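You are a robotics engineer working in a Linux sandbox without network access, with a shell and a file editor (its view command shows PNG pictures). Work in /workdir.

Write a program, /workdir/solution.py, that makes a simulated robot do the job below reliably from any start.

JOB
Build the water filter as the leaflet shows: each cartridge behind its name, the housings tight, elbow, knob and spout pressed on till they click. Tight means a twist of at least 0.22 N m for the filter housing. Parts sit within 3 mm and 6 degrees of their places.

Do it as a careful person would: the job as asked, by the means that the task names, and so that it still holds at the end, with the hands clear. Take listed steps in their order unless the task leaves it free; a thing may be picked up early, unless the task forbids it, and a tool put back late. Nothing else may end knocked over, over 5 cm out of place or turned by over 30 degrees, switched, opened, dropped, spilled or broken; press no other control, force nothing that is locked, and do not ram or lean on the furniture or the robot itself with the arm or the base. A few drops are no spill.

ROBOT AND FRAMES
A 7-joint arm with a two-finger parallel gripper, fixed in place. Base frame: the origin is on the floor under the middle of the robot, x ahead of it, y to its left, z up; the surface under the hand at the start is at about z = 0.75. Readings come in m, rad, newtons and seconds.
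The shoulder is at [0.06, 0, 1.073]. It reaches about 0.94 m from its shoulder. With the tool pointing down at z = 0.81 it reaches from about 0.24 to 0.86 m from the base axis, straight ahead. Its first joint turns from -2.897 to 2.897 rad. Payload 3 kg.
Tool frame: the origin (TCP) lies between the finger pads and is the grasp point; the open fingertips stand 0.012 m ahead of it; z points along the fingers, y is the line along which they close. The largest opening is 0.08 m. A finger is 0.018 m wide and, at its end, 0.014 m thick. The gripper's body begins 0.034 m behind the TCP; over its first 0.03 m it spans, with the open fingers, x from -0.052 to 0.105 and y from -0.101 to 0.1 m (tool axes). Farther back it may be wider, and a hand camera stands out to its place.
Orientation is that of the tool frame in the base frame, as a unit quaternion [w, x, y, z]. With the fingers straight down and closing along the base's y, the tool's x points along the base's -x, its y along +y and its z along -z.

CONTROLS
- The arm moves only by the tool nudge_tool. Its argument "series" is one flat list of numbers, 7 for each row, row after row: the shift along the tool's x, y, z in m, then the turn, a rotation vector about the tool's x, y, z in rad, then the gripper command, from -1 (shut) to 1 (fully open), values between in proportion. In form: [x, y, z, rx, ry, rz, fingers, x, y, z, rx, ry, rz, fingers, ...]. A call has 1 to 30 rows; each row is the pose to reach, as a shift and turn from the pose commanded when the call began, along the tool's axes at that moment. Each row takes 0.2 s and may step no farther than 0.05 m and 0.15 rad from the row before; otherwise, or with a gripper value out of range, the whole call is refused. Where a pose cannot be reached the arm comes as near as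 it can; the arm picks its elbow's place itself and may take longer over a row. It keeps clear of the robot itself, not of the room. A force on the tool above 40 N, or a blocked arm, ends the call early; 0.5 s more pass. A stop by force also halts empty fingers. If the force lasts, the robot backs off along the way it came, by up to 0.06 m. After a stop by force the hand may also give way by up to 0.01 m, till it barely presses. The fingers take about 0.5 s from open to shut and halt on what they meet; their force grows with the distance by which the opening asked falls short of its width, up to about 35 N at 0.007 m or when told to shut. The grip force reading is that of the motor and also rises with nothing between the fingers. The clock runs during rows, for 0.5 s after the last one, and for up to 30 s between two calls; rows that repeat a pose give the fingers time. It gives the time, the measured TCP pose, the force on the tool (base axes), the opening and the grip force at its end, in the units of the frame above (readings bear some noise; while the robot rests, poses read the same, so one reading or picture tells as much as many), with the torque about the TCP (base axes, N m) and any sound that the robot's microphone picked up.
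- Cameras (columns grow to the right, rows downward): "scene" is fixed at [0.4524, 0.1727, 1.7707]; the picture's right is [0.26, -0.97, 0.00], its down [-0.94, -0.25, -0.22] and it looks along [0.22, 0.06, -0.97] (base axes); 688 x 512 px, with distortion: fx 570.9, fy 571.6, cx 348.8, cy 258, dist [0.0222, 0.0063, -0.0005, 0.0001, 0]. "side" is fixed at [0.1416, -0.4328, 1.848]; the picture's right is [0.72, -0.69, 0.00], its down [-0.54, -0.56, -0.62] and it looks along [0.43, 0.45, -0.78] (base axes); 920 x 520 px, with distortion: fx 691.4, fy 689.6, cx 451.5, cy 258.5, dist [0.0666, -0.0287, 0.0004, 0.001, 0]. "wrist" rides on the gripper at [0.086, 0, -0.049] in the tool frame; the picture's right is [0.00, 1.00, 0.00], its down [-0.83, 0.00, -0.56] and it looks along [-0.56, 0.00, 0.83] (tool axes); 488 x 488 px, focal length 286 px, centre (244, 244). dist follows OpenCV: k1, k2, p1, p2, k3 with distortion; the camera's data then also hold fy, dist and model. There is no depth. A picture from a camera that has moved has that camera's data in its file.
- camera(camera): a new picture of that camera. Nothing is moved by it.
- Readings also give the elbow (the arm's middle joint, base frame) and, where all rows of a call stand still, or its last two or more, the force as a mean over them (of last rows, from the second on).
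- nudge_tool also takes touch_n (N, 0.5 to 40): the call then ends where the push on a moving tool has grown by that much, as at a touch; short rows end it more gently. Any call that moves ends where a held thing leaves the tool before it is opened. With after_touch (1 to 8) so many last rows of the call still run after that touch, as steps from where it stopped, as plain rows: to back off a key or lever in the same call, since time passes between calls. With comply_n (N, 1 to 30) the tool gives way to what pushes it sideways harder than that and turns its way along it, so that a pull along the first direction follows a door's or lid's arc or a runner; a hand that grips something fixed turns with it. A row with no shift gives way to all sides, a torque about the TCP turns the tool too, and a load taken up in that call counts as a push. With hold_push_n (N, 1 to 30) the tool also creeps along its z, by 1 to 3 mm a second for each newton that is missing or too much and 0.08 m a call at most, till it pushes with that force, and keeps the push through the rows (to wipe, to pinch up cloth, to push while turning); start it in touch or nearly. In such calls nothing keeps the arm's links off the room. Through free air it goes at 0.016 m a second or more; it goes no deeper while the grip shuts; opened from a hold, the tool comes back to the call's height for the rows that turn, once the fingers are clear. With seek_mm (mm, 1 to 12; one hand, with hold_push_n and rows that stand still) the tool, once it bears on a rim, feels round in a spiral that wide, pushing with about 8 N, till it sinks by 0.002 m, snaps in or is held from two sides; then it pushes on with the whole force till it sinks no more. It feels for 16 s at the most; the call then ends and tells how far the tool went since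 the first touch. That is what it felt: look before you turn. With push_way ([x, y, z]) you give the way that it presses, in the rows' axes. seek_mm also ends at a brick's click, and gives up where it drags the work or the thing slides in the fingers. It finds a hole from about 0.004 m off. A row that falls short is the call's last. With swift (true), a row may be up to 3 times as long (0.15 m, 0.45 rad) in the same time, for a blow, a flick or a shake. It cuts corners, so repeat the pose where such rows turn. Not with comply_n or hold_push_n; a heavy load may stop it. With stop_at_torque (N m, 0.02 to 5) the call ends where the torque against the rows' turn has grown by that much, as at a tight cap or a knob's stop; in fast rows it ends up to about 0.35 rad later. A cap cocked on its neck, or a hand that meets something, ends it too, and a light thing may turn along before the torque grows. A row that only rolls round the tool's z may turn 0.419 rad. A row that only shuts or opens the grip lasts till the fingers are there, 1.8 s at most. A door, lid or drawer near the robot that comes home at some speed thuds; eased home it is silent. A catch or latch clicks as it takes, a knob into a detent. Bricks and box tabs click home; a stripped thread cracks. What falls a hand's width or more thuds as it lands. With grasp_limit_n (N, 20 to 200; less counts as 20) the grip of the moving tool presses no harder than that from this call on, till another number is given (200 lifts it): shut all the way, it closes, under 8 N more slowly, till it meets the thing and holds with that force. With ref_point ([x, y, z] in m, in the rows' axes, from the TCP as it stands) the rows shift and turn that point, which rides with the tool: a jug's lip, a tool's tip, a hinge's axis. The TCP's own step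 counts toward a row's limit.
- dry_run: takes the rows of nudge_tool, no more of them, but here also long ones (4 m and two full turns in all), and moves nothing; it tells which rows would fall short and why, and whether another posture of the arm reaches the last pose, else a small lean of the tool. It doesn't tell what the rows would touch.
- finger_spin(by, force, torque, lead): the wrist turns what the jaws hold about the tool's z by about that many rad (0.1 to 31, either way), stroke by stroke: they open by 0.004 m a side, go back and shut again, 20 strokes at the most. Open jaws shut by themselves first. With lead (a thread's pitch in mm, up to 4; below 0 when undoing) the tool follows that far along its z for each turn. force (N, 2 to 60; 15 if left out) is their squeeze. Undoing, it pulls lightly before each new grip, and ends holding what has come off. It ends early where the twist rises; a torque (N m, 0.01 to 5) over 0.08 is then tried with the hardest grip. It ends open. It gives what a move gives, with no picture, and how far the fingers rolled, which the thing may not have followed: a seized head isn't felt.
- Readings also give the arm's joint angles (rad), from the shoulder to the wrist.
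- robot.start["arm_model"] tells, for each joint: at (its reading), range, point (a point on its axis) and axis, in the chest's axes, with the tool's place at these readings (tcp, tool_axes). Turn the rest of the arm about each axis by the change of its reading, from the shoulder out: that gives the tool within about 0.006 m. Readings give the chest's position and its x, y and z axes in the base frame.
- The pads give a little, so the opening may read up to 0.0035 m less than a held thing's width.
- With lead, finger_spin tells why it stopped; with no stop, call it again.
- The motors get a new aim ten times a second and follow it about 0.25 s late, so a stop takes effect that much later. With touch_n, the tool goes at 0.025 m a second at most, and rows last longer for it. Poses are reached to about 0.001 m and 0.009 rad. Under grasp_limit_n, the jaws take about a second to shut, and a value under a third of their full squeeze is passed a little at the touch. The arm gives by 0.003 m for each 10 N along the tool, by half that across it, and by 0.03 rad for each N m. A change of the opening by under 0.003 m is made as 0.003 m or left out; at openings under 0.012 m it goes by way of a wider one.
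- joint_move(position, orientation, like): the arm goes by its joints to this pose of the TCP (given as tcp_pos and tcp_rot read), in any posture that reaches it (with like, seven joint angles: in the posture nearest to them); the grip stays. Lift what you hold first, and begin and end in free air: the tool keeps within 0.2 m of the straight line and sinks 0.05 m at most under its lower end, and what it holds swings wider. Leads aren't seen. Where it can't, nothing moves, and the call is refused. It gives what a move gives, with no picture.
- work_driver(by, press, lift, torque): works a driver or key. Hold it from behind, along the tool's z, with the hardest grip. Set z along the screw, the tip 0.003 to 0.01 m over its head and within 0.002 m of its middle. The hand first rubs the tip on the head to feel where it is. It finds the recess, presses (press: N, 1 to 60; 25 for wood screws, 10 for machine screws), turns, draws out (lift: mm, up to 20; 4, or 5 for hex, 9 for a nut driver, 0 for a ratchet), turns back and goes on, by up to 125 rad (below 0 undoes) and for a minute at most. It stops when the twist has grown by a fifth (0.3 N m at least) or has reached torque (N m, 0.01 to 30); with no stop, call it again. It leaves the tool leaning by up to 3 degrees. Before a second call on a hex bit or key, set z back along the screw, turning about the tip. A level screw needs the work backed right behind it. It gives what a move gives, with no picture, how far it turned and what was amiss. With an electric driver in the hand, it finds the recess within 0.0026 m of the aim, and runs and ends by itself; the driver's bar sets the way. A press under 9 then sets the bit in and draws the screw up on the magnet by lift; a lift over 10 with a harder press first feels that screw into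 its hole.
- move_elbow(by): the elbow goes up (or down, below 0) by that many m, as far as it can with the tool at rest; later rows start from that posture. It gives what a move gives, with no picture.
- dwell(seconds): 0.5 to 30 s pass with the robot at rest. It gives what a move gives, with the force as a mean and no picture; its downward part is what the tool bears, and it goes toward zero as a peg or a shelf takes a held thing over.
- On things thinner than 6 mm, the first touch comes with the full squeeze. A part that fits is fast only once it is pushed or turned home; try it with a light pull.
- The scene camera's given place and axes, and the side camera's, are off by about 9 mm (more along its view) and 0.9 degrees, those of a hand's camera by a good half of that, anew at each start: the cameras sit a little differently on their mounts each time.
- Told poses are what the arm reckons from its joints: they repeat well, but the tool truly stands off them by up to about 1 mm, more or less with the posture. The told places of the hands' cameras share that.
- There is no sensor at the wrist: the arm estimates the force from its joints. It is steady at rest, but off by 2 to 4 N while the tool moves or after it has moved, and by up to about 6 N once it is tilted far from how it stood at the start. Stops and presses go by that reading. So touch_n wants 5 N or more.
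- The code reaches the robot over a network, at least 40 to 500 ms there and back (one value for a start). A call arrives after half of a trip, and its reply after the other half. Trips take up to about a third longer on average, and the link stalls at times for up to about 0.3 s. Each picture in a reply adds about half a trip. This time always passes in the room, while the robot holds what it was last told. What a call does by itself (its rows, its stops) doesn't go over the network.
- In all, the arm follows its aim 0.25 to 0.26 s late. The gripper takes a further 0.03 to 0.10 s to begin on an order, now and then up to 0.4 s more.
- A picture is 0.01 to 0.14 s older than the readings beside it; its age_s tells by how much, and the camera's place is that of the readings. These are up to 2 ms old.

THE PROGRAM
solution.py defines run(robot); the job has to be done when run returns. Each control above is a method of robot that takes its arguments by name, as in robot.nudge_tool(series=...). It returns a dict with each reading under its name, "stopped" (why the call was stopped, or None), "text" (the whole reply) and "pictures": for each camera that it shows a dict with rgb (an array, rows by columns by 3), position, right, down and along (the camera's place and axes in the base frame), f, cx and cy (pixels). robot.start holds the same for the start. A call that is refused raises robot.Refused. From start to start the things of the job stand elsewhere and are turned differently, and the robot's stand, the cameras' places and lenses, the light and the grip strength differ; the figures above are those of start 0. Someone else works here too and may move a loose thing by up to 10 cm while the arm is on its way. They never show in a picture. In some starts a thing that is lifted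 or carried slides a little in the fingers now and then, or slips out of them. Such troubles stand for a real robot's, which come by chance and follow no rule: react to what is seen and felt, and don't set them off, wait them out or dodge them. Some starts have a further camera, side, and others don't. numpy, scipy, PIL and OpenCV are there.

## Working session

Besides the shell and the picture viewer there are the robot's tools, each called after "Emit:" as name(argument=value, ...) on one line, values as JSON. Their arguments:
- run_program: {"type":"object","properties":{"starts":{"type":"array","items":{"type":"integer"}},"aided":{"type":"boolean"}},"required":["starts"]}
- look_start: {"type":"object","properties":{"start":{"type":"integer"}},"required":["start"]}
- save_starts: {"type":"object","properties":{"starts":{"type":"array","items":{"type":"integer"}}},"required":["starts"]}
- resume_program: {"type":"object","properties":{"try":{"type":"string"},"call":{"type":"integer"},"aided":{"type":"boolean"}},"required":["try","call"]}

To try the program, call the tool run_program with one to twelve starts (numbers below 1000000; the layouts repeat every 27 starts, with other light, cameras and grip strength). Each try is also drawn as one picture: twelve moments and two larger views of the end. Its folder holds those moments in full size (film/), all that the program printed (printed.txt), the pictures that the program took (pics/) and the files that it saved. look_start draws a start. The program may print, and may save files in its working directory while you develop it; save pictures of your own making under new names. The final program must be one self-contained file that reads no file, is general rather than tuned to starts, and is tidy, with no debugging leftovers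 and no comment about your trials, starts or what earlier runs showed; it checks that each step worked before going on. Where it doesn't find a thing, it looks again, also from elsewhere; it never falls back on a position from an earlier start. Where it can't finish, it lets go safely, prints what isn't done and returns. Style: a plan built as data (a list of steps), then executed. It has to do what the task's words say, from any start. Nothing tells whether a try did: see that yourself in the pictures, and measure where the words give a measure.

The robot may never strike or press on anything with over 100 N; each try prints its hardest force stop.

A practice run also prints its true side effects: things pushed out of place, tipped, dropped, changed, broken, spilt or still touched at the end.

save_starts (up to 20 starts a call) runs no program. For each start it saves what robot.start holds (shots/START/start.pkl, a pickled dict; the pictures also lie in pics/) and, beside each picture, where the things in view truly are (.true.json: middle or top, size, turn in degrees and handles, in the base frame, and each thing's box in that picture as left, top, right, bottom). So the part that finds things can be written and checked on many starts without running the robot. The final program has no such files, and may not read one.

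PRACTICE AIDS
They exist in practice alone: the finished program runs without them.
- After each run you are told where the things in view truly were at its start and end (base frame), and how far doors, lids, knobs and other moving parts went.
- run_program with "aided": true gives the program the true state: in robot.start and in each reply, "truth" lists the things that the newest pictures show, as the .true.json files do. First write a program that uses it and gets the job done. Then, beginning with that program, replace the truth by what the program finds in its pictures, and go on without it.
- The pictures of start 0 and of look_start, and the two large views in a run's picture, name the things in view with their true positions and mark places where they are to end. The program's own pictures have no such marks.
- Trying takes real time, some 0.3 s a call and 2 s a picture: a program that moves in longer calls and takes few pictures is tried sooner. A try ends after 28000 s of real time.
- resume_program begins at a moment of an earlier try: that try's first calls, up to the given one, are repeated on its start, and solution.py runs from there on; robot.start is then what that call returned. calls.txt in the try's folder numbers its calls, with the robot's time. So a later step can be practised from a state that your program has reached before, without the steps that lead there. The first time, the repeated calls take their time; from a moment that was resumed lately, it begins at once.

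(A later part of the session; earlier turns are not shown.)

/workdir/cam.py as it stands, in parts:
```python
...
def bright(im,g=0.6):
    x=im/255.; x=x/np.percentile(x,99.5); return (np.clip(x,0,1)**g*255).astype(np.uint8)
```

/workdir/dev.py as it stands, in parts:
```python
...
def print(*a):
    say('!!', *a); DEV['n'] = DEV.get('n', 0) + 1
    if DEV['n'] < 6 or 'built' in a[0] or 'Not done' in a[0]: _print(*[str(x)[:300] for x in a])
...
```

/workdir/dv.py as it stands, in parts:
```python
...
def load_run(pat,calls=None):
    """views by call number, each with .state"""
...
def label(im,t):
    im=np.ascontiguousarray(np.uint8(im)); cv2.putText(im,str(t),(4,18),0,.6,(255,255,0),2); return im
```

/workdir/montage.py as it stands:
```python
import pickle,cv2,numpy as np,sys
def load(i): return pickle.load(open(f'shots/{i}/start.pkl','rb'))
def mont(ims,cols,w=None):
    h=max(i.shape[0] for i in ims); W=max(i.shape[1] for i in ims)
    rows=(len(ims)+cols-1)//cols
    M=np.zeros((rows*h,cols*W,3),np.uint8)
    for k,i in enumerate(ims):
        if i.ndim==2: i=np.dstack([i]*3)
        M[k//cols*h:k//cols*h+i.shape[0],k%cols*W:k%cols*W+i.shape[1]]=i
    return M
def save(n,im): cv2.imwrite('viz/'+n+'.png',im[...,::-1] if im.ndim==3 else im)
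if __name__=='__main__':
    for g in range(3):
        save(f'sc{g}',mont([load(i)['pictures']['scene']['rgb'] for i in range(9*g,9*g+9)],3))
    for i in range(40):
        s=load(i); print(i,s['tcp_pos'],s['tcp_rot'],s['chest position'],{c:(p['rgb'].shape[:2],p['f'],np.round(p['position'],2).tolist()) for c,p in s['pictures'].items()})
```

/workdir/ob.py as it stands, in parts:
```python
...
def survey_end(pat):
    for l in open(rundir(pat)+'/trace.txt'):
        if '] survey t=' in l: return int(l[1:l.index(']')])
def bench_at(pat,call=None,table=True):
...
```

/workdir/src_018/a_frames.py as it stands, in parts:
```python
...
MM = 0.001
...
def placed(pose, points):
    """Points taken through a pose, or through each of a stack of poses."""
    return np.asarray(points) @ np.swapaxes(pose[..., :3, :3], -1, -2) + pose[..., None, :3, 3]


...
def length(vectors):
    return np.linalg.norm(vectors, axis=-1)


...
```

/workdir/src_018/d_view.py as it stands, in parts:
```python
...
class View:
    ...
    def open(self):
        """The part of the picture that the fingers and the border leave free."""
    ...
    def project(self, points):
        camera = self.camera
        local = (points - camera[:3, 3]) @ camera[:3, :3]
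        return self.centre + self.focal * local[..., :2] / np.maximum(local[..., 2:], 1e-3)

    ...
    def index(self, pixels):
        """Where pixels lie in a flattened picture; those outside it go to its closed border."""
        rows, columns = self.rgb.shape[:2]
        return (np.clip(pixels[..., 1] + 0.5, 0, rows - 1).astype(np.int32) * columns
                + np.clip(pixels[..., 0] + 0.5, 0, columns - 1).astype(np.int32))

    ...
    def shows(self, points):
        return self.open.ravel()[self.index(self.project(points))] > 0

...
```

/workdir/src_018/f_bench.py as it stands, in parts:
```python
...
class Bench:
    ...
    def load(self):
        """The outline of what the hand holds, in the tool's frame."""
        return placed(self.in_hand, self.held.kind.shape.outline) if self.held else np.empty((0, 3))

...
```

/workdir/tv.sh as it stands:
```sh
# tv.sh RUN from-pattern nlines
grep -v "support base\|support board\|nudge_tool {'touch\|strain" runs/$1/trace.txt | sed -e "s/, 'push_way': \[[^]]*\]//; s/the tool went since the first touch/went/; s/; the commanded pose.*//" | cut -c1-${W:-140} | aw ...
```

Emit:
run_program(starts=[58,83,84,88,101,66,70,76,79], aided=true)

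```text
start 58: the program ran to its end; ended at 1709 s after 668 calls; force stops 1, the hardest at 40 N; side effects: none; picture: runs/019_start58/film.png
truly, at the start (base frame, m): filter base middle [0.616, 0.14, 0.779], turned -44.0 degrees; seal ring middle [0.568, 0.373, 0.768], turned 91.0 degrees; sediment cartridge middle [0.763, 0.476, 0.803], turned 91.0 degrees; seal ring middle [0.666, 0.374, 0.768], turned 91.0 degrees; carbon cartridge middle [0.567, 0.473, 0.803], turned 91.0 degrees; seal ring middle [0.764, 0.376, 0.768], turned 91.0 degrees; mineral cartridge middle [0.649, 0.462, 0.803], turned -61.0 degrees; filter housing middle [0.566, -0.116, 0.822], turned 20.0 degrees; filter housing middle [0.648, -0.099, 0.822], turned 94.0 degrees; filter housing middle [0.746, -0.093, 0.822], turned 94.0 degrees; inlet elbow middle [0.559, -0.232, 0.767], turned -43.0 degrees; valve knob middle [0.656, -0.203, 0.768], turned -149.0 degrees; filter spout middle [0.738, -0.2, 0.844], turned -87.0 degrees; napkin middle [0.617, 0.614, 0.77], its own corners [[0.641, 0.593, 0.751], [0.505, 0.586, 0.77], [0.535, 0.632, 0.814], [0.758, 0.634, 0.756]], 21% lying open
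truly, at the end (base frame, m): filter base middle [0.614, 0.14, 0.779], turned -45.0 degrees; seal ring middle [0.635, 0.16, 0.78], turned 120.0 degrees; sediment cartridge middle [0.572, 0.221, 0.837], turned 121.0 degrees; seal ring middle [0.572, 0.222, 0.78], turned -16.0 degrees; carbon cartridge middle [0.635, 0.16, 0.837], turned -134.0 degrees; seal ring middle [0.696, 0.098, 0.78], turned 130.0 degrees; mineral cartridge middle [0.697, 0.099, 0.837], turned -17.0 degrees; filter housing middle [0.634, 0.16, 0.846], turned 28.0 degrees; filter housing middle [0.572, 0.222, 0.846], turned -80.0 degrees; filter housing middle [0.697, 0.098, 0.846], turned -37.0 degrees; inlet elbow middle [0.498, 0.176, 0.8], turned -45.0 degrees; valve knob middle [0.582, 0.107, 0.794], turned -149.0 degrees; filter spout middle [0.64, 0.012, 0.865], turned -44.0 degrees; housing board middle [0.651, -0.147, 0.762], turned -86.0 degrees
seal ring: it has slid in the fingers
housing: the part slipped from the fingers
spout: it has slid in the fingers
spout: it is not to be seen in its place
The water filter is built.

start 83: the program ran to its end; ended at 1517 s after 560 calls; force stops 0; side effects: none; picture: runs/019_start83/film.png
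truly, at the start (base frame, m): filter base middle [0.66, 0.139, 0.779], turned 15.0 degrees; seal ring middle [0.617, 0.354, 0.768], turned 96.0 degrees; sediment cartridge middle [0.791, 0.461, 0.803], turned -125.0 degrees; seal ring middle [0.714, 0.364, 0.768], turned 96.0 degrees; carbon cartridge middle [0.607, 0.453, 0.803], turned 96.0 degrees; seal ring middle [0.812, 0.374, 0.768], turned 96.0 degrees; mineral cartridge middle [0.704, 0.463, 0.803], turned 96.0 degrees; filter housing middle [0.624, -0.09, 0.822], turned 87.0 degrees; filter housing middle [0.722, -0.095, 0.822], turned 87.0 degrees; filter housing middle [0.826, -0.093, 0.822], turned 137.0 degrees; inlet elbow middle [0.594, -0.185, 0.767], turned -140.0 degrees; valve knob middle [0.705, -0.2, 0.768], turned 87.0 degrees; filter spout middle [0.801, -0.205, 0.844], turned -93.0 degrees
truly, at the end (base frame, m): filter base middle [0.658, 0.14, 0.779], turned 16.0 degrees; seal ring middle [0.566, 0.143, 0.78], turned 96.0 degrees; sediment cartridge middle [0.566, 0.143, 0.837], turned 161.0 degrees; seal ring middle [0.735, 0.192, 0.78], turned -55.0 degrees; carbon cartridge middle [0.65, 0.167, 0.837], turned -83.0 degrees; seal ring middle [0.65, 0.168, 0.78], turned 38.0 degrees; mineral cartridge middle [0.735, 0.192, 0.837], turned -23.0 degrees; filter housing middle [0.651, 0.167, 0.846], turned -117.0 degrees; filter housing middle [0.566, 0.143, 0.846], turned -146.0 degrees; filter housing middle [0.735, 0.191, 0.846], turned -27.0 degrees; inlet elbow middle [0.57, 0.057, 0.8], turned 15.0 degrees; valve knob middle [0.671, 0.096, 0.794], turned -93.0 degrees; filter spout middle [0.782, 0.1, 0.865], turned 16.0 degrees; filter leaflet middle [0.995, 0.147, 0.883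], turned -90.0 degrees; housing board middle [0.72, -0.143, 0.762], turned -93.0 degrees
The water filter is built.

start 84: the program ran to its end; ended at 1492 s after 571 calls; force stops 0; side effects: none; picture: runs/019_start84/film.png
truly, at the start (base frame, m): filter base middle [0.66, 0.089, 0.779], turned 157.0 degrees; seal ring middle [0.577, 0.324, 0.768], turned 90.0 degrees; sediment cartridge middle [0.773, 0.424, 0.803], turned 90.0 degrees; seal ring middle [0.675, 0.324, 0.768], turned 90.0 degrees; carbon cartridge middle [0.595, 0.438, 0.803], turned -32.0 degrees; seal ring middle [0.773, 0.324, 0.768], turned 90.0 degrees; mineral cartridge middle [0.675, 0.424, 0.803], turned 90.0 degrees; filter housing middle [0.555, -0.129, 0.822], turned 92.0 degrees; filter housing middle [0.653, -0.126, 0.822], turned 92.0 degrees; filter housing middle [0.758, -0.109, 0.822], turned -78.0 degrees; inlet elbow middle [0.532, -0.221, 0.767], turned -163.0 degrees; valve knob middle [0.634, -0.217, 0.768], turned -127.0 degrees; filter spout middle [0.741, -0.229, 0.844], turned -88.0 degrees
truly, at the end (base frame, m): filter base middle [0.587, 0.077, 0.779], turned 148.0 degrees; seal ring middle [0.572, 0.053, 0.78], turned -167.0 degrees; sediment cartridge middle [0.647, 0.007, 0.837], turned 119.0 degrees; seal ring middle [0.647, 0.007, 0.78], turned -90.0 degrees; carbon cartridge middle [0.573, 0.053, 0.837], turned -2.0 degrees; seal ring middle [0.498, 0.099, 0.78], turned 56.0 degrees; mineral cartridge middle [0.498, 0.1, 0.837], turned -137.0 degrees; filter housing middle [0.572, 0.053, 0.846], turned 6.0 degrees; filter housing middle [0.647, 0.007, 0.846], turned -112.0 degrees; filter housing middle [0.497,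 0.099, 0.846], turned 70.0 degrees; inlet elbow middle [0.708, 0.068, 0.8], turned 150.0 degrees; valve knob middle [0.611, 0.116, 0.794], turned 126.0 degrees; filter spout middle [0.534, 0.195, 0.865], turned 148.0 degrees; cartridge board middle [0.675, 0.372, 0.758], turned -90.0 degrees; filter leaflet middle [0.95, 0.132, 0.883], turned -89.0 degrees
The water filter is built.

start 88: the program ran to its end; ended at 1480 s after 572 calls; force stops 1, the hardest at 40 N; side effects: none; picture: runs/019_start88/film.png
truly, at the start (base frame, m): filter base middle [0.778, 0.045, 0.779], turned 80.0 degrees; seal ring middle [0.609, 0.273, 0.768], turned 90.0 degrees; sediment cartridge middle [0.804, 0.374, 0.803], turned 90.0 degrees; seal ring middle [0.707, 0.273, 0.768], turned 90.0 degrees; carbon cartridge middle [0.608, 0.373, 0.803], turned 90.0 degrees; seal ring middle [0.805, 0.274, 0.768], turned 90.0 degrees; mineral cartridge middle [0.706, 0.373, 0.803], turned 90.0 degrees; filter housing middle [0.62, -0.175, 0.822], turned 9.0 degrees; filter housing middle [0.709, -0.188, 0.822], turned 91.0 degrees; filter housing middle [0.807, -0.186, 0.822], turned 91.0 degrees; inlet elbow middle [0.601, -0.297, 0.78], turned -89.0 degrees; valve knob middle [0.7, -0.295, 0.768], turned 91.0 degrees; filter spout middle [0.801, -0.301, 0.768], turned -10.0 degrees; housing board middle [0.71, -0.236, 0.762], turned -89.0 degrees
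truly, at the end (base frame, m): filter base middle [0.662, 0.04, 0.779], turned 80.0 degrees; seal ring middle [0.62, -0.043, 0.78], turned 81.0 degrees; sediment cartridge middle [0.62, -0.042, 0.837], turned 19.0 degrees; seal ring middle [0.635, 0.044, 0.78], turned -50.0 degrees; carbon cartridge middle [0.635, 0.045, 0.837], turned -114.0 degrees; seal ring middle [0.649, 0.131, 0.78], turned 33.0 degrees; mineral cartridge middle [0.65, 0.132, 0.837], turned -145.0 degrees; filter housing middle [0.619, -0.042, 0.846], turned 122.0 degrees; filter housing middle [0.634, 0.044, 0.846], turned -8.0 degrees; filter housing middle [0.649, 0.131, 0.846], turned 142.0 degrees; inlet elbow middle [0.699, -0.076, 0.8], turned 81.0 degrees; valve knob middle [0.707, 0.032, 0.794], turned -64.0 degrees; filter spout middle [0.751, 0.134, 0.865], turned 80.0 degrees; filter leaflet middle [0.986, 0.106, 0.883], turned -89.0 degrees; cartridge board middle [0.707, 0.321, 0.758], turned -90.0 degrees
The water filter is built.

start 101: the program ran to its end; ended at 1620 s after 584 calls; force stops 0; side effects: none; picture: runs/019_start101/film.png
truly, at the start (base frame, m): filter base middle [0.688, 0.096, 0.779], turned -171.0 degrees; seal ring middle [0.566, 0.358, 0.768], turned 96.0 degrees; sediment cartridge middle [0.75, 0.478, 0.803], turned 96.0 degrees; seal ring middle [0.664, 0.368, 0.768], turned 96.0 degrees; carbon cartridge middle [0.576, 0.448, 0.803], turned 128.0 degrees; seal ring middle [0.761, 0.379, 0.768], turned 96.0 degrees; mineral cartridge middle [0.653, 0.468, 0.803], turned 96.0 degrees; filter housing middle [0.57, -0.075, 0.822], turned 89.0 degrees; filter housing middle [0.668, -0.076, 0.822], turned 89.0 degrees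; filter housing middle [0.754, -0.074, 0.822], turned 156.0 degrees; inlet elbow middle [0.549, -0.259, 0.77], turned -92.0 degrees; valve knob middle [0.655, -0.182, 0.768], turned 89.0 degrees; filter spout middle [0.751, -0.184, 0.844], turned -91.0 degrees
truly, at the end (base frame, m): filter base middle [0.686, 0.095, 0.779], turned -170.0 degrees; seal ring middle [0.604, 0.052, 0.78], turned 32.0 degrees; sediment cartridge middle [0.777, 0.084, 0.837], turned 1.0 degrees; seal ring middle [0.777, 0.083, 0.78], turned 33.0 degrees; carbon cartridge middle [0.69, 0.068, 0.837], turned 93.0 degrees; seal ring middle [0.691, 0.067, 0.78], turned -57.0 degrees; mineral cartridge middle [0.604, 0.051, 0.837], turned -14.0 degrees; filter housing middle [0.604, 0.052, 0.846], turned -88.0 degrees; filter housing middle [0.777, 0.084, 0.846], turned -173.0 degrees; filter housing middle [0.691, 0.068, 0.846], turned -105.0 degrees; inlet elbow middle [0.782, 0.17, 0.8], turned -169.0 degrees; valve knob middle [0.677, 0.141, 0.794], turned 69.0 degrees; filter spout middle [0.566, 0.147, 0.865], turned -168.0 degrees; cartridge board middle [0.659, 0.416, 0.758], turned -84.0 degrees; filter leaflet middle [0.945, 0.147, 0.883], turned -90.0 degrees
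The water filter is built.

start 66: the program ran to its end; ended at 1636 s after 596 calls; force stops 0; side effects: none; picture: runs/019_start66/film.png
truly, at the start (base frame, m): filter base middle [0.61, 0.037, 0.779], turned 93.0 degrees; seal ring middle [0.558, 0.275, 0.768], turned 93.0 degrees; sediment cartridge middle [0.749, 0.384, 0.803], turned 93.0 degrees; seal ring middle [0.656, 0.279, 0.768], turned 93.0 degrees; carbon cartridge middle [0.553, 0.375, 0.803], turned 93.0 degrees; seal ring middle [0.754, 0.284, 0.768], turned 93.0 degrees; mineral cartridge middle [0.637, 0.37, 0.803], turned -26.0 degrees; filter housing middle [0.595, -0.155, 0.822], turned 11.0 degrees; filter housing middle [0.675, -0.18, 0.822], turned 90.0 degrees; filter housing middle [0.767, -0.165, 0.822], turned -30.0 degrees; inlet elbow middle [0.565, -0.286, 0.78], turned -90.0 degrees; valve knob middle [0.663, -0.286, 0.768], turned 90.0 degrees; filter spout middle [0.803, -0.31, 0.763], turned -50.0 degrees; housing board middle [0.675, -0.228, 0.762], turned -90.0 degrees
truly, at the end (base frame, m): filter base middle [0.607, 0.037, 0.779], turned 93.0 degrees; seal ring middle [0.583, -0.052, 0.78], turned -70.0 degrees; sediment cartridge middle [0.583, -0.052, 0.837], turned -10.0 degrees; seal ring middle [0.578, 0.036, 0.78], turned 152.0 degrees; carbon cartridge middle [0.579, 0.035, 0.837], turned 50.0 degrees; seal ring middle [0.574, 0.123, 0.78], turned 157.0 degrees; mineral cartridge middle [0.575, 0.123, 0.837], turned 141.0 degrees; filter housing middle [0.583, -0.052, 0.846], turned 179.0 degrees; filter housing middle [0.579, 0.036, 0.846], turned -178.0 degrees; filter housing middle [0.574, 0.123, 0.846], turned -28.0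 degrees; inlet elbow middle [0.668, -0.068, 0.8], turned 92.0 degrees; valve knob middle [0.653, 0.039, 0.794], turned 137.0 degrees; filter spout middle [0.674, 0.148, 0.865], turned 93.0 degrees; filter leaflet middle [0.951, 0.026, 0.883], turned -91.0 degrees; cartridge board middle [0.654, 0.327, 0.758], turned -87.0 degrees
spout: it has slid in the fingers
The water filter is built.

start 70: the program ran to its end; ended at 1403 s after 578 calls; force stops 0; side effects: none; picture: runs/019_start70/film.png
truly, at the start (base frame, m): filter base middle [0.674, 0.143, 0.779], turned 1.0 degrees; seal ring middle [0.567, 0.315, 0.768], turned 93.0 degrees; sediment cartridge middle [0.758, 0.423, 0.803], turned 93.0 degrees; seal ring middle [0.664, 0.319, 0.768], turned 93.0 degrees; carbon cartridge middle [0.562, 0.415, 0.803], turned 93.0 degrees; seal ring middle [0.762, 0.323, 0.768], turned 93.0 degrees; mineral cartridge middle [0.66, 0.419, 0.803], turned 93.0 degrees; filter housing middle [0.563, -0.15, 0.822], turned 20.0 degrees; filter housing middle [0.645, -0.14, 0.822], turned 91.0 degrees; filter housing middle [0.763, -0.14, 0.822], turned -103.0 degrees; inlet elbow middle [0.537, -0.248, 0.78], turned -89.0 degrees; valve knob middle [0.635, -0.246, 0.768], turned 91.0 degrees; filter spout middle [0.791, -0.259, 0.763], turned -23.0 degrees; housing board middle [0.646, -0.188, 0.762], turned -89.0 degrees; filter leaflet middle [0.947, 0.089, 0.883], turned -91.0 degrees
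truly, at the end (base frame, m): filter base middle [0.675, 0.144, 0.779], turned 0.0 degrees; seal ring middle [0.675, 0.172, 0.78], turned -31.0 degrees; sediment cartridge middle [0.586, 0.172, 0.837], turned -148.0 degrees; seal ring middle [0.587, 0.172, 0.78], turned 120.0 degrees; carbon cartridge middle [0.675, 0.172, 0.837], turned -89.0 degrees; seal ring middle [0.762, 0.171, 0.78], turned 45.0 degrees; mineral cartridge middle [0.762, 0.171, 0.837], turned -118.0 degrees; filter housing middle [0.763, 0.171, 0.846], turned -142.0 degrees; filter housing middle [0.675, 0.172, 0.846], turned -27.0 degrees; filter housing middle [0.587, 0.172, 0.846], turned -112.0 degrees; inlet elbow middle [0.566, 0.088, 0.8], turned -1.0 degrees; valve knob middle [0.675, 0.098, 0.794], turned 151.0 degrees; filter spout middle [0.782, 0.071, 0.865], turned -1.0 degrees; filter leaflet middle [0.947, 0.089, 0.883], turned -91.0 degrees; housing board middle [0.646, -0.188, 0.762], turned -89.0 degrees
The water filter is built.

start 76: the program ran to its end; ended at 1907 s after 734 calls; force stops 0; side effects: none; picture: runs/019_start76/film.png
truly, at the start (base frame, m): filter base middle [0.628, 0.048, 0.779], turned 10.0 degrees; seal ring middle [0.577, 0.274, 0.768], turned 90.0 degrees; sediment cartridge middle [0.773, 0.374, 0.803], turned 90.0 degrees; seal ring middle [0.675, 0.274, 0.768], turned 90.0 degrees; carbon cartridge middle [0.577, 0.374, 0.803], turned 90.0 degrees; seal ring middle [0.773, 0.274, 0.768], turned 90.0 degrees; mineral cartridge middle [0.675, 0.374, 0.803], turned 90.0 degrees; filter housing middle [0.588, -0.196, 0.822], turned -136.0 degrees; filter housing middle [0.694, -0.191, 0.822], turned -110.0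 degrees; filter housing middle [0.773, -0.179, 0.822], turned 90.0 degrees; inlet elbow middle [0.565, -0.286, 0.78], turned -90.0 degrees; valve knob middle [0.663, -0.286, 0.768], turned 90.0 degrees; filter spout middle [0.757, -0.287, 0.768], turned -117.0 degrees
truly, at the end (base frame, m): filter base middle [0.627, 0.048, 0.779], turned 11.0 degrees; seal ring middle [0.707, 0.092, 0.78], turned 25.0 degrees; sediment cartridge middle [0.535, 0.059, 0.837], turned 69.0 degrees; seal ring middle [0.535, 0.058, 0.78], turned -153.0 degrees; carbon cartridge middle [0.622, 0.075, 0.837], turned -79.0 degrees; seal ring middle [0.621, 0.075, 0.78], turned -61.0 degrees; mineral cartridge middle [0.708, 0.091, 0.837], turned 41.0 degrees; filter housing middle [0.535, 0.059, 0.846], turned -87.0 degrees; filter housing middle [0.622, 0.076, 0.846], turned -20.0 degrees; filter housing middle [0.708, 0.092, 0.846], turned 102.0 degrees; inlet elbow middle [0.531, -0.028, 0.8], turned 11.0 degrees; valve knob middle [0.636, 0.003, 0.794], turned -80.0 degrees; filter spout middle [0.747, -0.003, 0.865], turned 11.0 degrees; filter leaflet middle [0.948, 0.004, 0.883], turned -89.0 degrees; cartridge board middle [0.675, 0.322, 0.758], turned -90.0 degrees; housing board middle [0.675, -0.228, 0.762], turned -90.0 degrees
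sediment cartridge: the part slipped from the fingers
sediment cartridge: no grip leads to its place
spout: the part slipped from the fingers
spout: it has slid in the fingers
The water filter is built.

start 79: the program ran to its end; ended at 1409 s after 534 calls; force stops 0; side effects: none; picture: runs/019_start79/film.png
truly, at the start (base frame, m): filter base middle [0.691, 0.003, 0.779], turned 179.0 degrees; seal ring middle [0.598, 0.255, 0.768], turned 96.0 degrees; sediment cartridge middle [0.782, 0.375, 0.803], turned 96.0 degrees; seal ring middle [0.695, 0.266, 0.768], turned 96.0 degrees; carbon cartridge middle [0.606, 0.346, 0.803], turned 101.0 degrees; seal ring middle [0.793, 0.276, 0.768], turned 96.0 degrees; mineral cartridge middle [0.685, 0.365, 0.803], turned 96.0 degrees; filter housing middle [0.603, -0.209, 0.822], turned 98.0 degrees; filter housing middle [0.714, -0.19, 0.822], turned -175.0 degrees; filter housing middle [0.797, -0.181, 0.822], turned 98.0 degrees; inlet elbow middle [0.606, -0.315, 0.78], turned -82.0 degrees; valve knob middle [0.703, -0.302, 0.768], turned 98.0 degrees; filter spout middle [0.804, -0.292, 0.768], turned -99.0 degrees
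truly, at the end (base frame, m): filter base middle [0.69, 0.003, 0.779], turned 179.0 degrees; seal ring middle [0.778, -0.028, 0.78], turned -88.0 degrees; sediment cartridge middle [0.778, -0.027, 0.837], turned 19.0 degrees; seal ring middle [0.689, -0.026, 0.78], turned 93.0 degrees; carbon cartridge middle [0.689, -0.025, 0.837], turned 145.0 degrees; seal ring middle [0.602, -0.023, 0.78], turned 108.0 degrees; mineral cartridge middle [0.603, -0.023, 0.837], turned -85.0 degrees; filter housing middle [0.69, -0.025, 0.846], turned -24.0 degrees; filter housing middle [0.778, -0.027, 0.846], turned 110.0 degrees; filter housing middle [0.602, -0.023, 0.846], turned 100.0 degrees; inlet elbow middle [0.8, 0.056, 0.8], turned 180.0 degrees; valve knob middle [0.692, 0.049, 0.794], turned 112.0 degrees; filter spout middle [0.585, 0.078, 0.865], turned 176.0 degrees; cartridge board middle [0.691, 0.313, 0.758], turned -84.0 degrees
The water filter is built.
```

```bash
cd /workdir; export OMP_NUM_THREADS=1; cat runs/019_start79/printed.txt | head; ls shots | tr '\n' ' '; ls shots/11 shots/11/pics; python - <<'EOF'
import json,glob
f=glob.glob('/workdir/shots/11/pics/*side*.true.json')+glob.glob('/workdir/shots/11/pics/*scene*.true.json')
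print(json.dumps(json.load(open(f[0])))[:1500])
EOF
cat cam.py | head -40
```

```text
The water filter is built.
0 1 10 11 12 13 14 15 16 17 18 19 2 20 21 22 23 24 25 26 27 28 29 3 30 31 32 33 34 35 36 37 38 39 4 5 6 7 8 9 shots/11:
pics
start.pkl

shots/11/pics:
000_scene.json
000_scene.png
000_scene.true.json
000_side.json
000_side.png
000_side.true.json
000_wrist.json
000_wrist.png
000_wrist.true.json
{"time_s": 0.0, "things": [{"name": "filter base", "centre": [0.608, -0.023, 0.779], "size": [0.27, 0.14, 0.058], "yaw": -162.0, "tilt": 0, "foot_top_z": [0.75, 0.808], "box": [391, 267, 567, 364]}, {"name": "seal ring", "centre": [0.567, 0.207, 0.768], "size": [0.058, 0.058, 0.004], "yaw": 95.0, "tilt": 0, "foot_top_z": [0.766, 0.77], "box": [383, 386, 424, 420]}, {"name": "sediment cartridge", "centre": [0.753, 0.325, 0.803], "size": [0.042, 0.042, 0.09], "yaw": 95.0, "tilt": 0, "foot_top_z": [0.758, 0.848], "box": [226, 336, 270, 404]}, {"name": "seal ring", "centre": [0.665, 0.216, 0.768], "size": [0.058, 0.058, 0.004], "yaw": 95.0, "tilt": 0, "foot_top_z": [0.766, 0.77], "box": [332, 359, 372, 389]}, {"name": "carbon cartridge", "centre": [0.537, 0.312, 0.803], "size": [0.042, 0.042, 0.09], "yaw": -94.0, "tilt": 0, "foot_top_z": [0.758, 0.848], "box": [339, 409, 381, 485]}, {"name": "seal ring", "centre": [0.762, 0.226, 0.768], "size": [0.058, 0.058, 0.004], "yaw": 95.0, "tilt": 0, "foot_top_z": [0.766, 0.77], "box": [286, 334, 325, 361]}, {"name": "mineral cartridge", "centre": [0.637, 0.314, 0.803], "size": [0.042, 0.042, 0.09], "yaw": 65.0, "tilt": 0, "foot_top_z": [0.758, 0.848], "box": [285, 372, 329, 443]}, {"name": "filter housing", "centre": [0.565, -0.215, 0.822], "size": [0.059, 0.058, 0.128], "yaw": 85.0, "tilt": 0, "foot_top_z": [0.758, 0.886], "box": [543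, 210, 582, 283]}, {"name": "filter housing", "centre": [0.663, -0.223, 0.822], "size": [0.059, 0.058, 0.
import numpy as np, cv2
def ray(p,uv):
    K=np.array([[p['f'],0,p['cx']],[0,p.get('fy',p['f']),p['cy']],[0,0,1.]])
    x=cv2.undistortPoints(np.array(uv,float).reshape(-1,1,2),K,np.array(p.get('dist',[0]*5),float)).reshape(-1,2)
    d=x[:,:1]*np.array(p['right'])+x[:,1:]*np.array(p['down'])+np.array(p['along'])
    return d/np.linalg.norm(d,axis=1,keepdims=True)
def onz(p,uv,z):
    d=ray(p,uv); o=np.array(p['position']); return o+d*((z-o[2])/d[:,2:])
def proj(p,P):
    P=np.array(P,float).reshape(-1,3)-np.array(p['position'])
    c=np.c_[P@np.array(p['right']),P@np.array(p['down']),P@np.array(p['along'])]
    x=c[:,:2]/c[:,2:]
    k=p.get('dist',[0]*5); r2=(x**2).sum(1,keepdims=True)
    xd=x*(1+k[0]*r2+k[1]*r2**2)+np.c_[2*k[2]*x[:,0]*x[:,1]+k[3]*(r2[:,0]+2*x[:,0]**2),k[2]*(r2[:,0]+2*x[:,1]**2)+2*k[3]*x[:,0]*x[:,1]]
    return xd*[p['f'],p.get('fy',p['f'])]+[p['cx'],p['cy']]
def tri(obs):
    A=np.zeros((3,3));b=np.zeros(3)
    for p,uv in obs:
        d=ray(p,uv)[0];M=np.eye(3)-np.outer(d,d);A+=M;b+=M@np.array(p['position'])
    return np.linalg.solve(A,b)
import json,glob
def loadpic(run,n,cam='wrist'):
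    f=glob.glob(f'runs/{run}*/pics/{n:03d}_{cam}.png')[0]
    p=json.load(open(f[:-3]+'json'))
    for k in ('position','right','down','along'): p[k]=np.array(p[k])
    p['rgb']=cv2.imread(f)[...,::-1].copy(); return p
def ortho(p,z,c,half,res=0.00025,yaw=0,gain=None):
    n=int(2*half/res); g=(np.arange(n)+0.5)*res-half
    X,Y=np.meshgrid(g,-g)
    ca,sa=np.cos(yaw),np.sin(yaw)
    P=np.c_[c[0]+ca*X.ravel()-sa*Y.ravel(),c[1]+sa*X.ravel()+ca*Y.ravel(),np.full(n*n,z)]
    uv=(proj(p,P)-0.5).astype(np.float32).reshape(n,n,2)
    return cv2.remap(p['rgb'],uv[...,0],uv[...,1],cv2.INTER_CUBIC)
def bright(im,g=0.6):
    x=im/255.; x=x/np.percentile(x,99.5); return (np.clip(x,0,1)**g*255).astype(np.uint8)
```

```bash
cd /workdir; export OMP_NUM_THREADS=1; cat > t32.py <<'EOF'
from dv import *
seen={}
for d in sorted(glob.glob('runs/0*/states.pkl')):
    seen[int(d.split('start')[1].split('/')[0])%27]=d.split('/')[1]
want=[int(a) for a in sys.argv[1:]] or sorted(seen)
ims=[]
for l in want:
    pat=seen[l]
    end=[int(x[1:x.index(']')]) for x in open(f'runs/{pat}/trace.txt') if '] survey t=' in x]
    if not end: continue
    S=pickle.load(open(f'runs/{pat}/states.pkl','rb')); s=[x for x in S if x['call']>end[0]][0]; base=s['things'][0][1]
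    V=load_run(pat,lambda q:q['call']<=end[0])
    xs,ys=np.meshgrid(np.arange(-135,135,.55),np.arange(-30,-80,-.55)); P=placed(base,np.c_[xs.ravel(),ys.ravel(),np.full(xs.size,28)]*MM)
    best=None
    for v in V.values():
        v.mount.offset=s['off']; sc=v.shows(P[::50]).mean()*3-length(v.eye-P.mean(0))
        if best is None or sc>best[0]: best=(sc,v)
    v=best[1]; uv=np.float32(v.project(P)).reshape(*xs.shape,2)
    ims.append(label(bright(cv2.remap(v.rgb,uv,None,cv2.INTER_CUBIC),.8),l))
save('m',mont(ims,3))
EOF
python t32.py
```

```text
(no output)
```

View /workdir/viz/m.png

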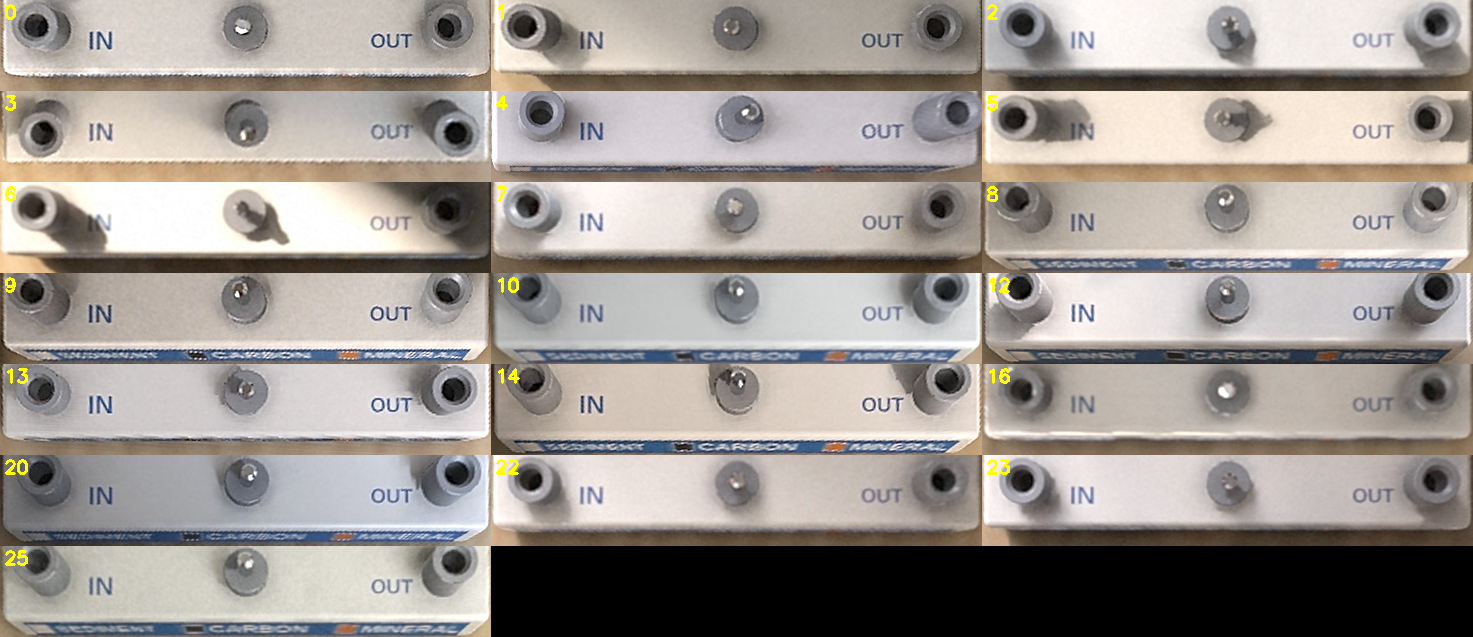

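```bash
cd /workdir; export OMP_NUM_THREADS=1; sed -i 's/xs,ys=np.meshgrid.*/xs,ys=np.meshgrid(np.arange(-135,135,.55),np.arange(30,-2,-.55)); P=placed(base,np.c_[xs.ravel(),np.full(xs.size,-70),ys.ravel()]*MM)/; s/sc=v.shows(P\[::50\]).mean()\*3-length(v.eye-P.mean(0))/e=v.eye-P.mean(0); sc=v.shows(P[::50]).mean()*(-(e@base[:3,1])\/length(e)**2)/; s/V=load_run(pat,lambda q:q\[.call.\]<=end\[0\])/V=load_run(pat,lambda q:q["call"]<=end[0]+150)/' t32.py; python t32.py
```

```text
(no output)
```

View /workdir/viz/m.png

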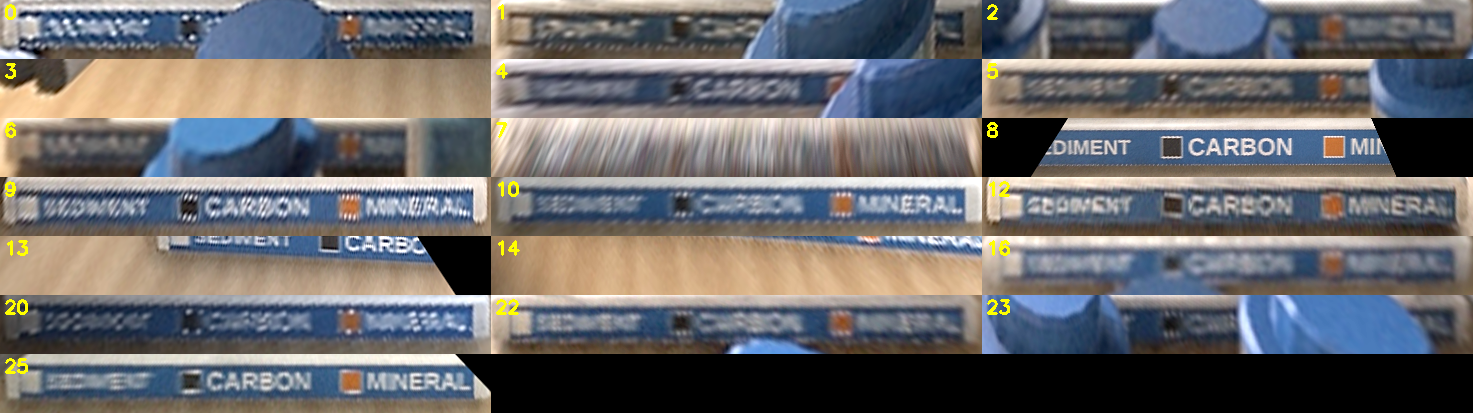

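```bash
cd /workdir; W=170 sh tv.sh 019_start58 "STEP knob" 70; for s in 58 88; do grep -B5 -A3 "40 N" runs/019_start$s/trace.txt | cut -c1-200; done
```

```text
[458] STEP knob t=1280 cpu 148 rss 353
[461]   stayed knob True 0.84 err[-0.7, -0.4, 0.0] z0.758 t0
[461]   grasp knob w29 lean 19.9
[466]   support knob 0.64 err[-0.2, -0.2, 0.1] z0.758 t0
[471]   grasped w=28.8 bias [1.4, 2.6, -0.2] [3.9, -2.4, 0.7] 0.53
[473]   hold [-0.6, 0.2, -1.6] [0.6, -3.1, -0.6] sup 0.21 err[0.3, 0.0, 1.2] z0.783 t0
[473]   bring to base lean 16.9
[476]   hold [0.1, 0.4, 0.4] [-0.1, -1.0, -0.4] sup 0.18 err[1.4, 1.4, 0.3] z0.862 t3
[479]   hold [-0.1, -0.1, -0.3] [-1.2, -4.9, 0.4] sup 0.48 err[1.5, 1.6, 0.4] z0.8 t3
[483]   feel left 15.6
[484]     nudge_tool {'hold_push_n': 8, 'seek_mm': 3.0} z=0.8040 F [-3.3, 2.4, 5.2] w 0.0288 went: [0.0004, 0.001, -0.0066] | stopped in row 10: it sank and bears again, 
[484]   pushed (8, 0.003) [1.2, 2.2, -8.3] F [-3.3  2.4  5.2] t=1333
[487]   pushed (16, 0) [0.0, 0.0, -1.1] F [-4.4  3.  10.6] t=1338
[489]   pushed (24, 0) [-0.1, -0.2, -0.2] F [-7.6  2.  19.5] t=1342
[490]     nudge_tool {'hold_push_n': 30, 'seek_mm': 3.0} z=0.8013 F [-2.2, 1.1, 2.5] w 0.0288 went: [-0.0014, -0.0007, -0.0013] | heard: snap | stopped in row 10: it sank
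[490]   pushed (30, 0.003) [-1.3, -0.7, -1.4] F [-2.2  1.1  2.5] t=1351
[498]   inspect knob [0.1, -0.4] 0.6 sup [0.81] err[-0.0, -1.0, -0.2] z0.784 t0
[498] STEP spout t=1368 cpu 152 rss 353
[505]   stayed spout True 0.53 err[0.5, -0.4, -1.7] z0.756 t4 y-87.0
[505]   grasp spout w10 lean 3.7
[509]   support spout 0.67 err[0.5, -0.3, -1.6] z0.756 t4 y-87.0
[514]   grasped w=9.5 bias [0.4, 4.2, -2.1] [1.5, -0.2, 0.2] 0.67
[516]   hold sup 0.72 err[0.2, -0.6, -1.4] z0.781 t4 y-87.0
[516]   bring to base lean 0.2
[519]   hold [-0.0, 0.2, -1.7] [0.3, -2.7, -0.2] sup 0.60 err[1.7, 0.9, -0.7] z0.819 t0 y-45.0
[519] !! spout: it has slid in the fingers
[521]   hold [-0.0, -0.3, 0.6] [0.1, 0.4, 0.1] sup 0.65 err[2.5, 1.1, -1.5] z0.844 t0 y-45.0
[521]   bring to base lean 2.5
[524]   hold sup 0.77 err[1.9, 0.3, -1.5] z0.816 t2 y-45.0
[527]   hold [0.0, 0.1, -0.8] [-0.1, -0.2, 0.1] sup 0.68 err[1.9, 0.7, -0.4] z0.8 t2 y-45.0
[531]   feel left 17.2
[532]     nudge_tool {'hold_push_n': 8, 'seek_mm': 3.0} z=0.9353 F [-2.7, 3.9, 6.9] w 0.0095 went: [0.0029, -0.0002, -0.0013]
[532]   pushed (8, 0.003) [2.8, 0.3, -1.0] F [-2.7  3.9  6.9] t=1443
[541]   feel left 2.3
[546]   feel left 3.1
[550]   feel left 2.0
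[555]   feel left 1.7
[559]   feel left 1.8
[564]   feel left 2.9
[569]   feel left 2.9
[572]   pushed (16, 0) [0.8, 0.2, -0.2] F [-1.6  2.3  8.1] t=1490
[576]   pushed (24, 0) [1.1, 0.0, -0.3] F [-1.7  2.5 14.1] t=1497
[577]     nudge_tool {'hold_push_n': 30, 'seek_mm': 3.0} z=0.9202 F [-0.4, 3.2, 7.2] w 0.0095 went: [-0.0005, -0.0028, -0.0013]
[577]   pushed (30, 0.003) [-0.6, -3.0, -1.3] F [-0.4  3.2  7.2] t=1514
[580]   pushed (30, 0) [1.2, 0.0, -6.1] F [-2.2  2.9 14.7] t=1520
[587] !! spout: it is not to be seen in its place
[588]   FIND spout
[594]   spot spout True 2 err[2.4, -4.1, -7.0] z0.734 t102 y139.0
[599]   stayed spout True 0.53 err[0.9, -1.3, -1.8] z0.734 t102 y139.0
[599]   grasp spout w10 lean 13.8
[601]     move_elbow {'by': 0.15} z=0.9732 F [-0.6, 1.7, -0.5] w 0.0255 out of reach, approached as far as the arm can: row 1
[604]   support spout 0.64 err[0.5, -0.1, -0.4] z0.734 t102 y139.0
[609]   grasped w=8.8 bias [-0.7, 0.9, 0.6] [0.9, -0.0, 0.7] 0.51
[611]   hold sup 0.38 err[0.4, -1.3, -0.9] z0.758 t102 y135.0
[611]   bring to table lean 3.6
[612]     move_elbow {'by': 0.15} z=0.7979 F [-0.1, 0.6, -1.6] w 0.0088 out of reach, approached as far as the arm can: row 1
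[615]   hold sup 0.47 err[-0.8, -1.0, 0.1] z0.763 t93 y73.0
[618]   hold [0.1, 0.8, 1.3] [2.0, -1.2, -0.8] sup 0.51 err[-0.4, -1.5, 0.4] z0.747 t93 y75.0
[622]   feel left 2.3
[630]   stayed spout True 0.45 err[0.6, -1.4, 1.5] z0.742 t94 y58.0
[630]   grasp spout w10 lean 36.9
[632]     move_elbow {'by': 0.15} z=0.9626 F [-2.0, -0.2, -0.5] w 0.0255 out of reach, approached as far as the arm can: row 1
[635]   support spout 0.53 err[-0.5, -0.8, -0.1] z0.742 t94 y58.0
[641]   grasped w=9.0 bias [-0.6, -1.2, -0.6] [-0.2, 0.1, 1.3] 0.64
[643]   hold sup 0.67 err[-1.6, -0.2, -0.4] z0.766 t94 y50.0
[643]   bring to base lean 55.0
[647]   hold [0.4, -0.1, 0.2] [-0.2, -0.4, 0.3] sup 0.56 err[-1.0, -0.8, -0.5] z0.816 t1 y-44.0
[650]   hold sup 0.62 err[-1.5, -0.6, -0.5] z0.8 t1 y-44.0
[653]   feel left 4.6
[656]   pushed (16, 0) [0.9, 0.2, -0.2] F [-3.2  1.7  9.5] t=1682
[622]   feel left 2.3
[630]   stayed spout True 0.45 err[0.6, -1.4, 1.5] z0.742 t94 y58.0
[630]   grasp spout w10 lean 36.9
[632]     move_elbow {'by': 0.15} z=0.9626 F [-2.0, -0.2, -0.5] w 0.0255 out of reach, approached as far as the arm can: row 1
[635]   support spout 0.53 err[-0.5, -0.8, -0.1] z0.742 t94 y58.0
[638]     nudge_tool {'touch_n': 8.0} z=0.7654 F [0.2, 0.6, -0.6] w 0.0255 stopped in row 8: the force on the tool passed its limit at 40 N (the readings are from after the stop); the commanded pose i
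[641]   grasped w=9.0 bias [-0.6, -1.2, -0.6] [-0.2, 0.1, 1.3] 0.64
[643]   hold sup 0.67 err[-1.6, -0.2, -0.4] z0.766 t94 y50.0
[643]   bring to base lean 55.0
[396]   support base 0.69 err[0.1, 0.6, 0.5]
[399]   hold sup 0.52 err[-1.2, -0.5, 1.5] z0.886 t0
[399]   support base 0.70 err[-0.2, 0.6, 0.3]
[402]   hold sup 0.48 err[-0.8, -0.2, 1.6] z0.799 t0
[402]   support base 0.58 err[0.4, 0.9, -0.7]
[404]     nudge_tool {'touch_n': 8.0} z=0.9151 F [-2.0, 2.6, -1.4] w 0.0388 stopped in row 4: the force on the tool passed its limit at 40 N (the readings are from after the stop); the commanded pose 
[405]     nudge_tool {'touch_n': 8.0} z=0.9151 F [-2.2, 2.0, 0.0] w 0.0388 stopped in row 2: TOUCH
[405]   feel left 5.9
[412]     finger_spin {'by': 16, 'force': 30, 'torque': 0.32, 'lead': 3.0} z=0.9105 F [0.0, 0.6, -0.5] w 0.0598 fingers rolled: 16.005 | strokes: 6
```

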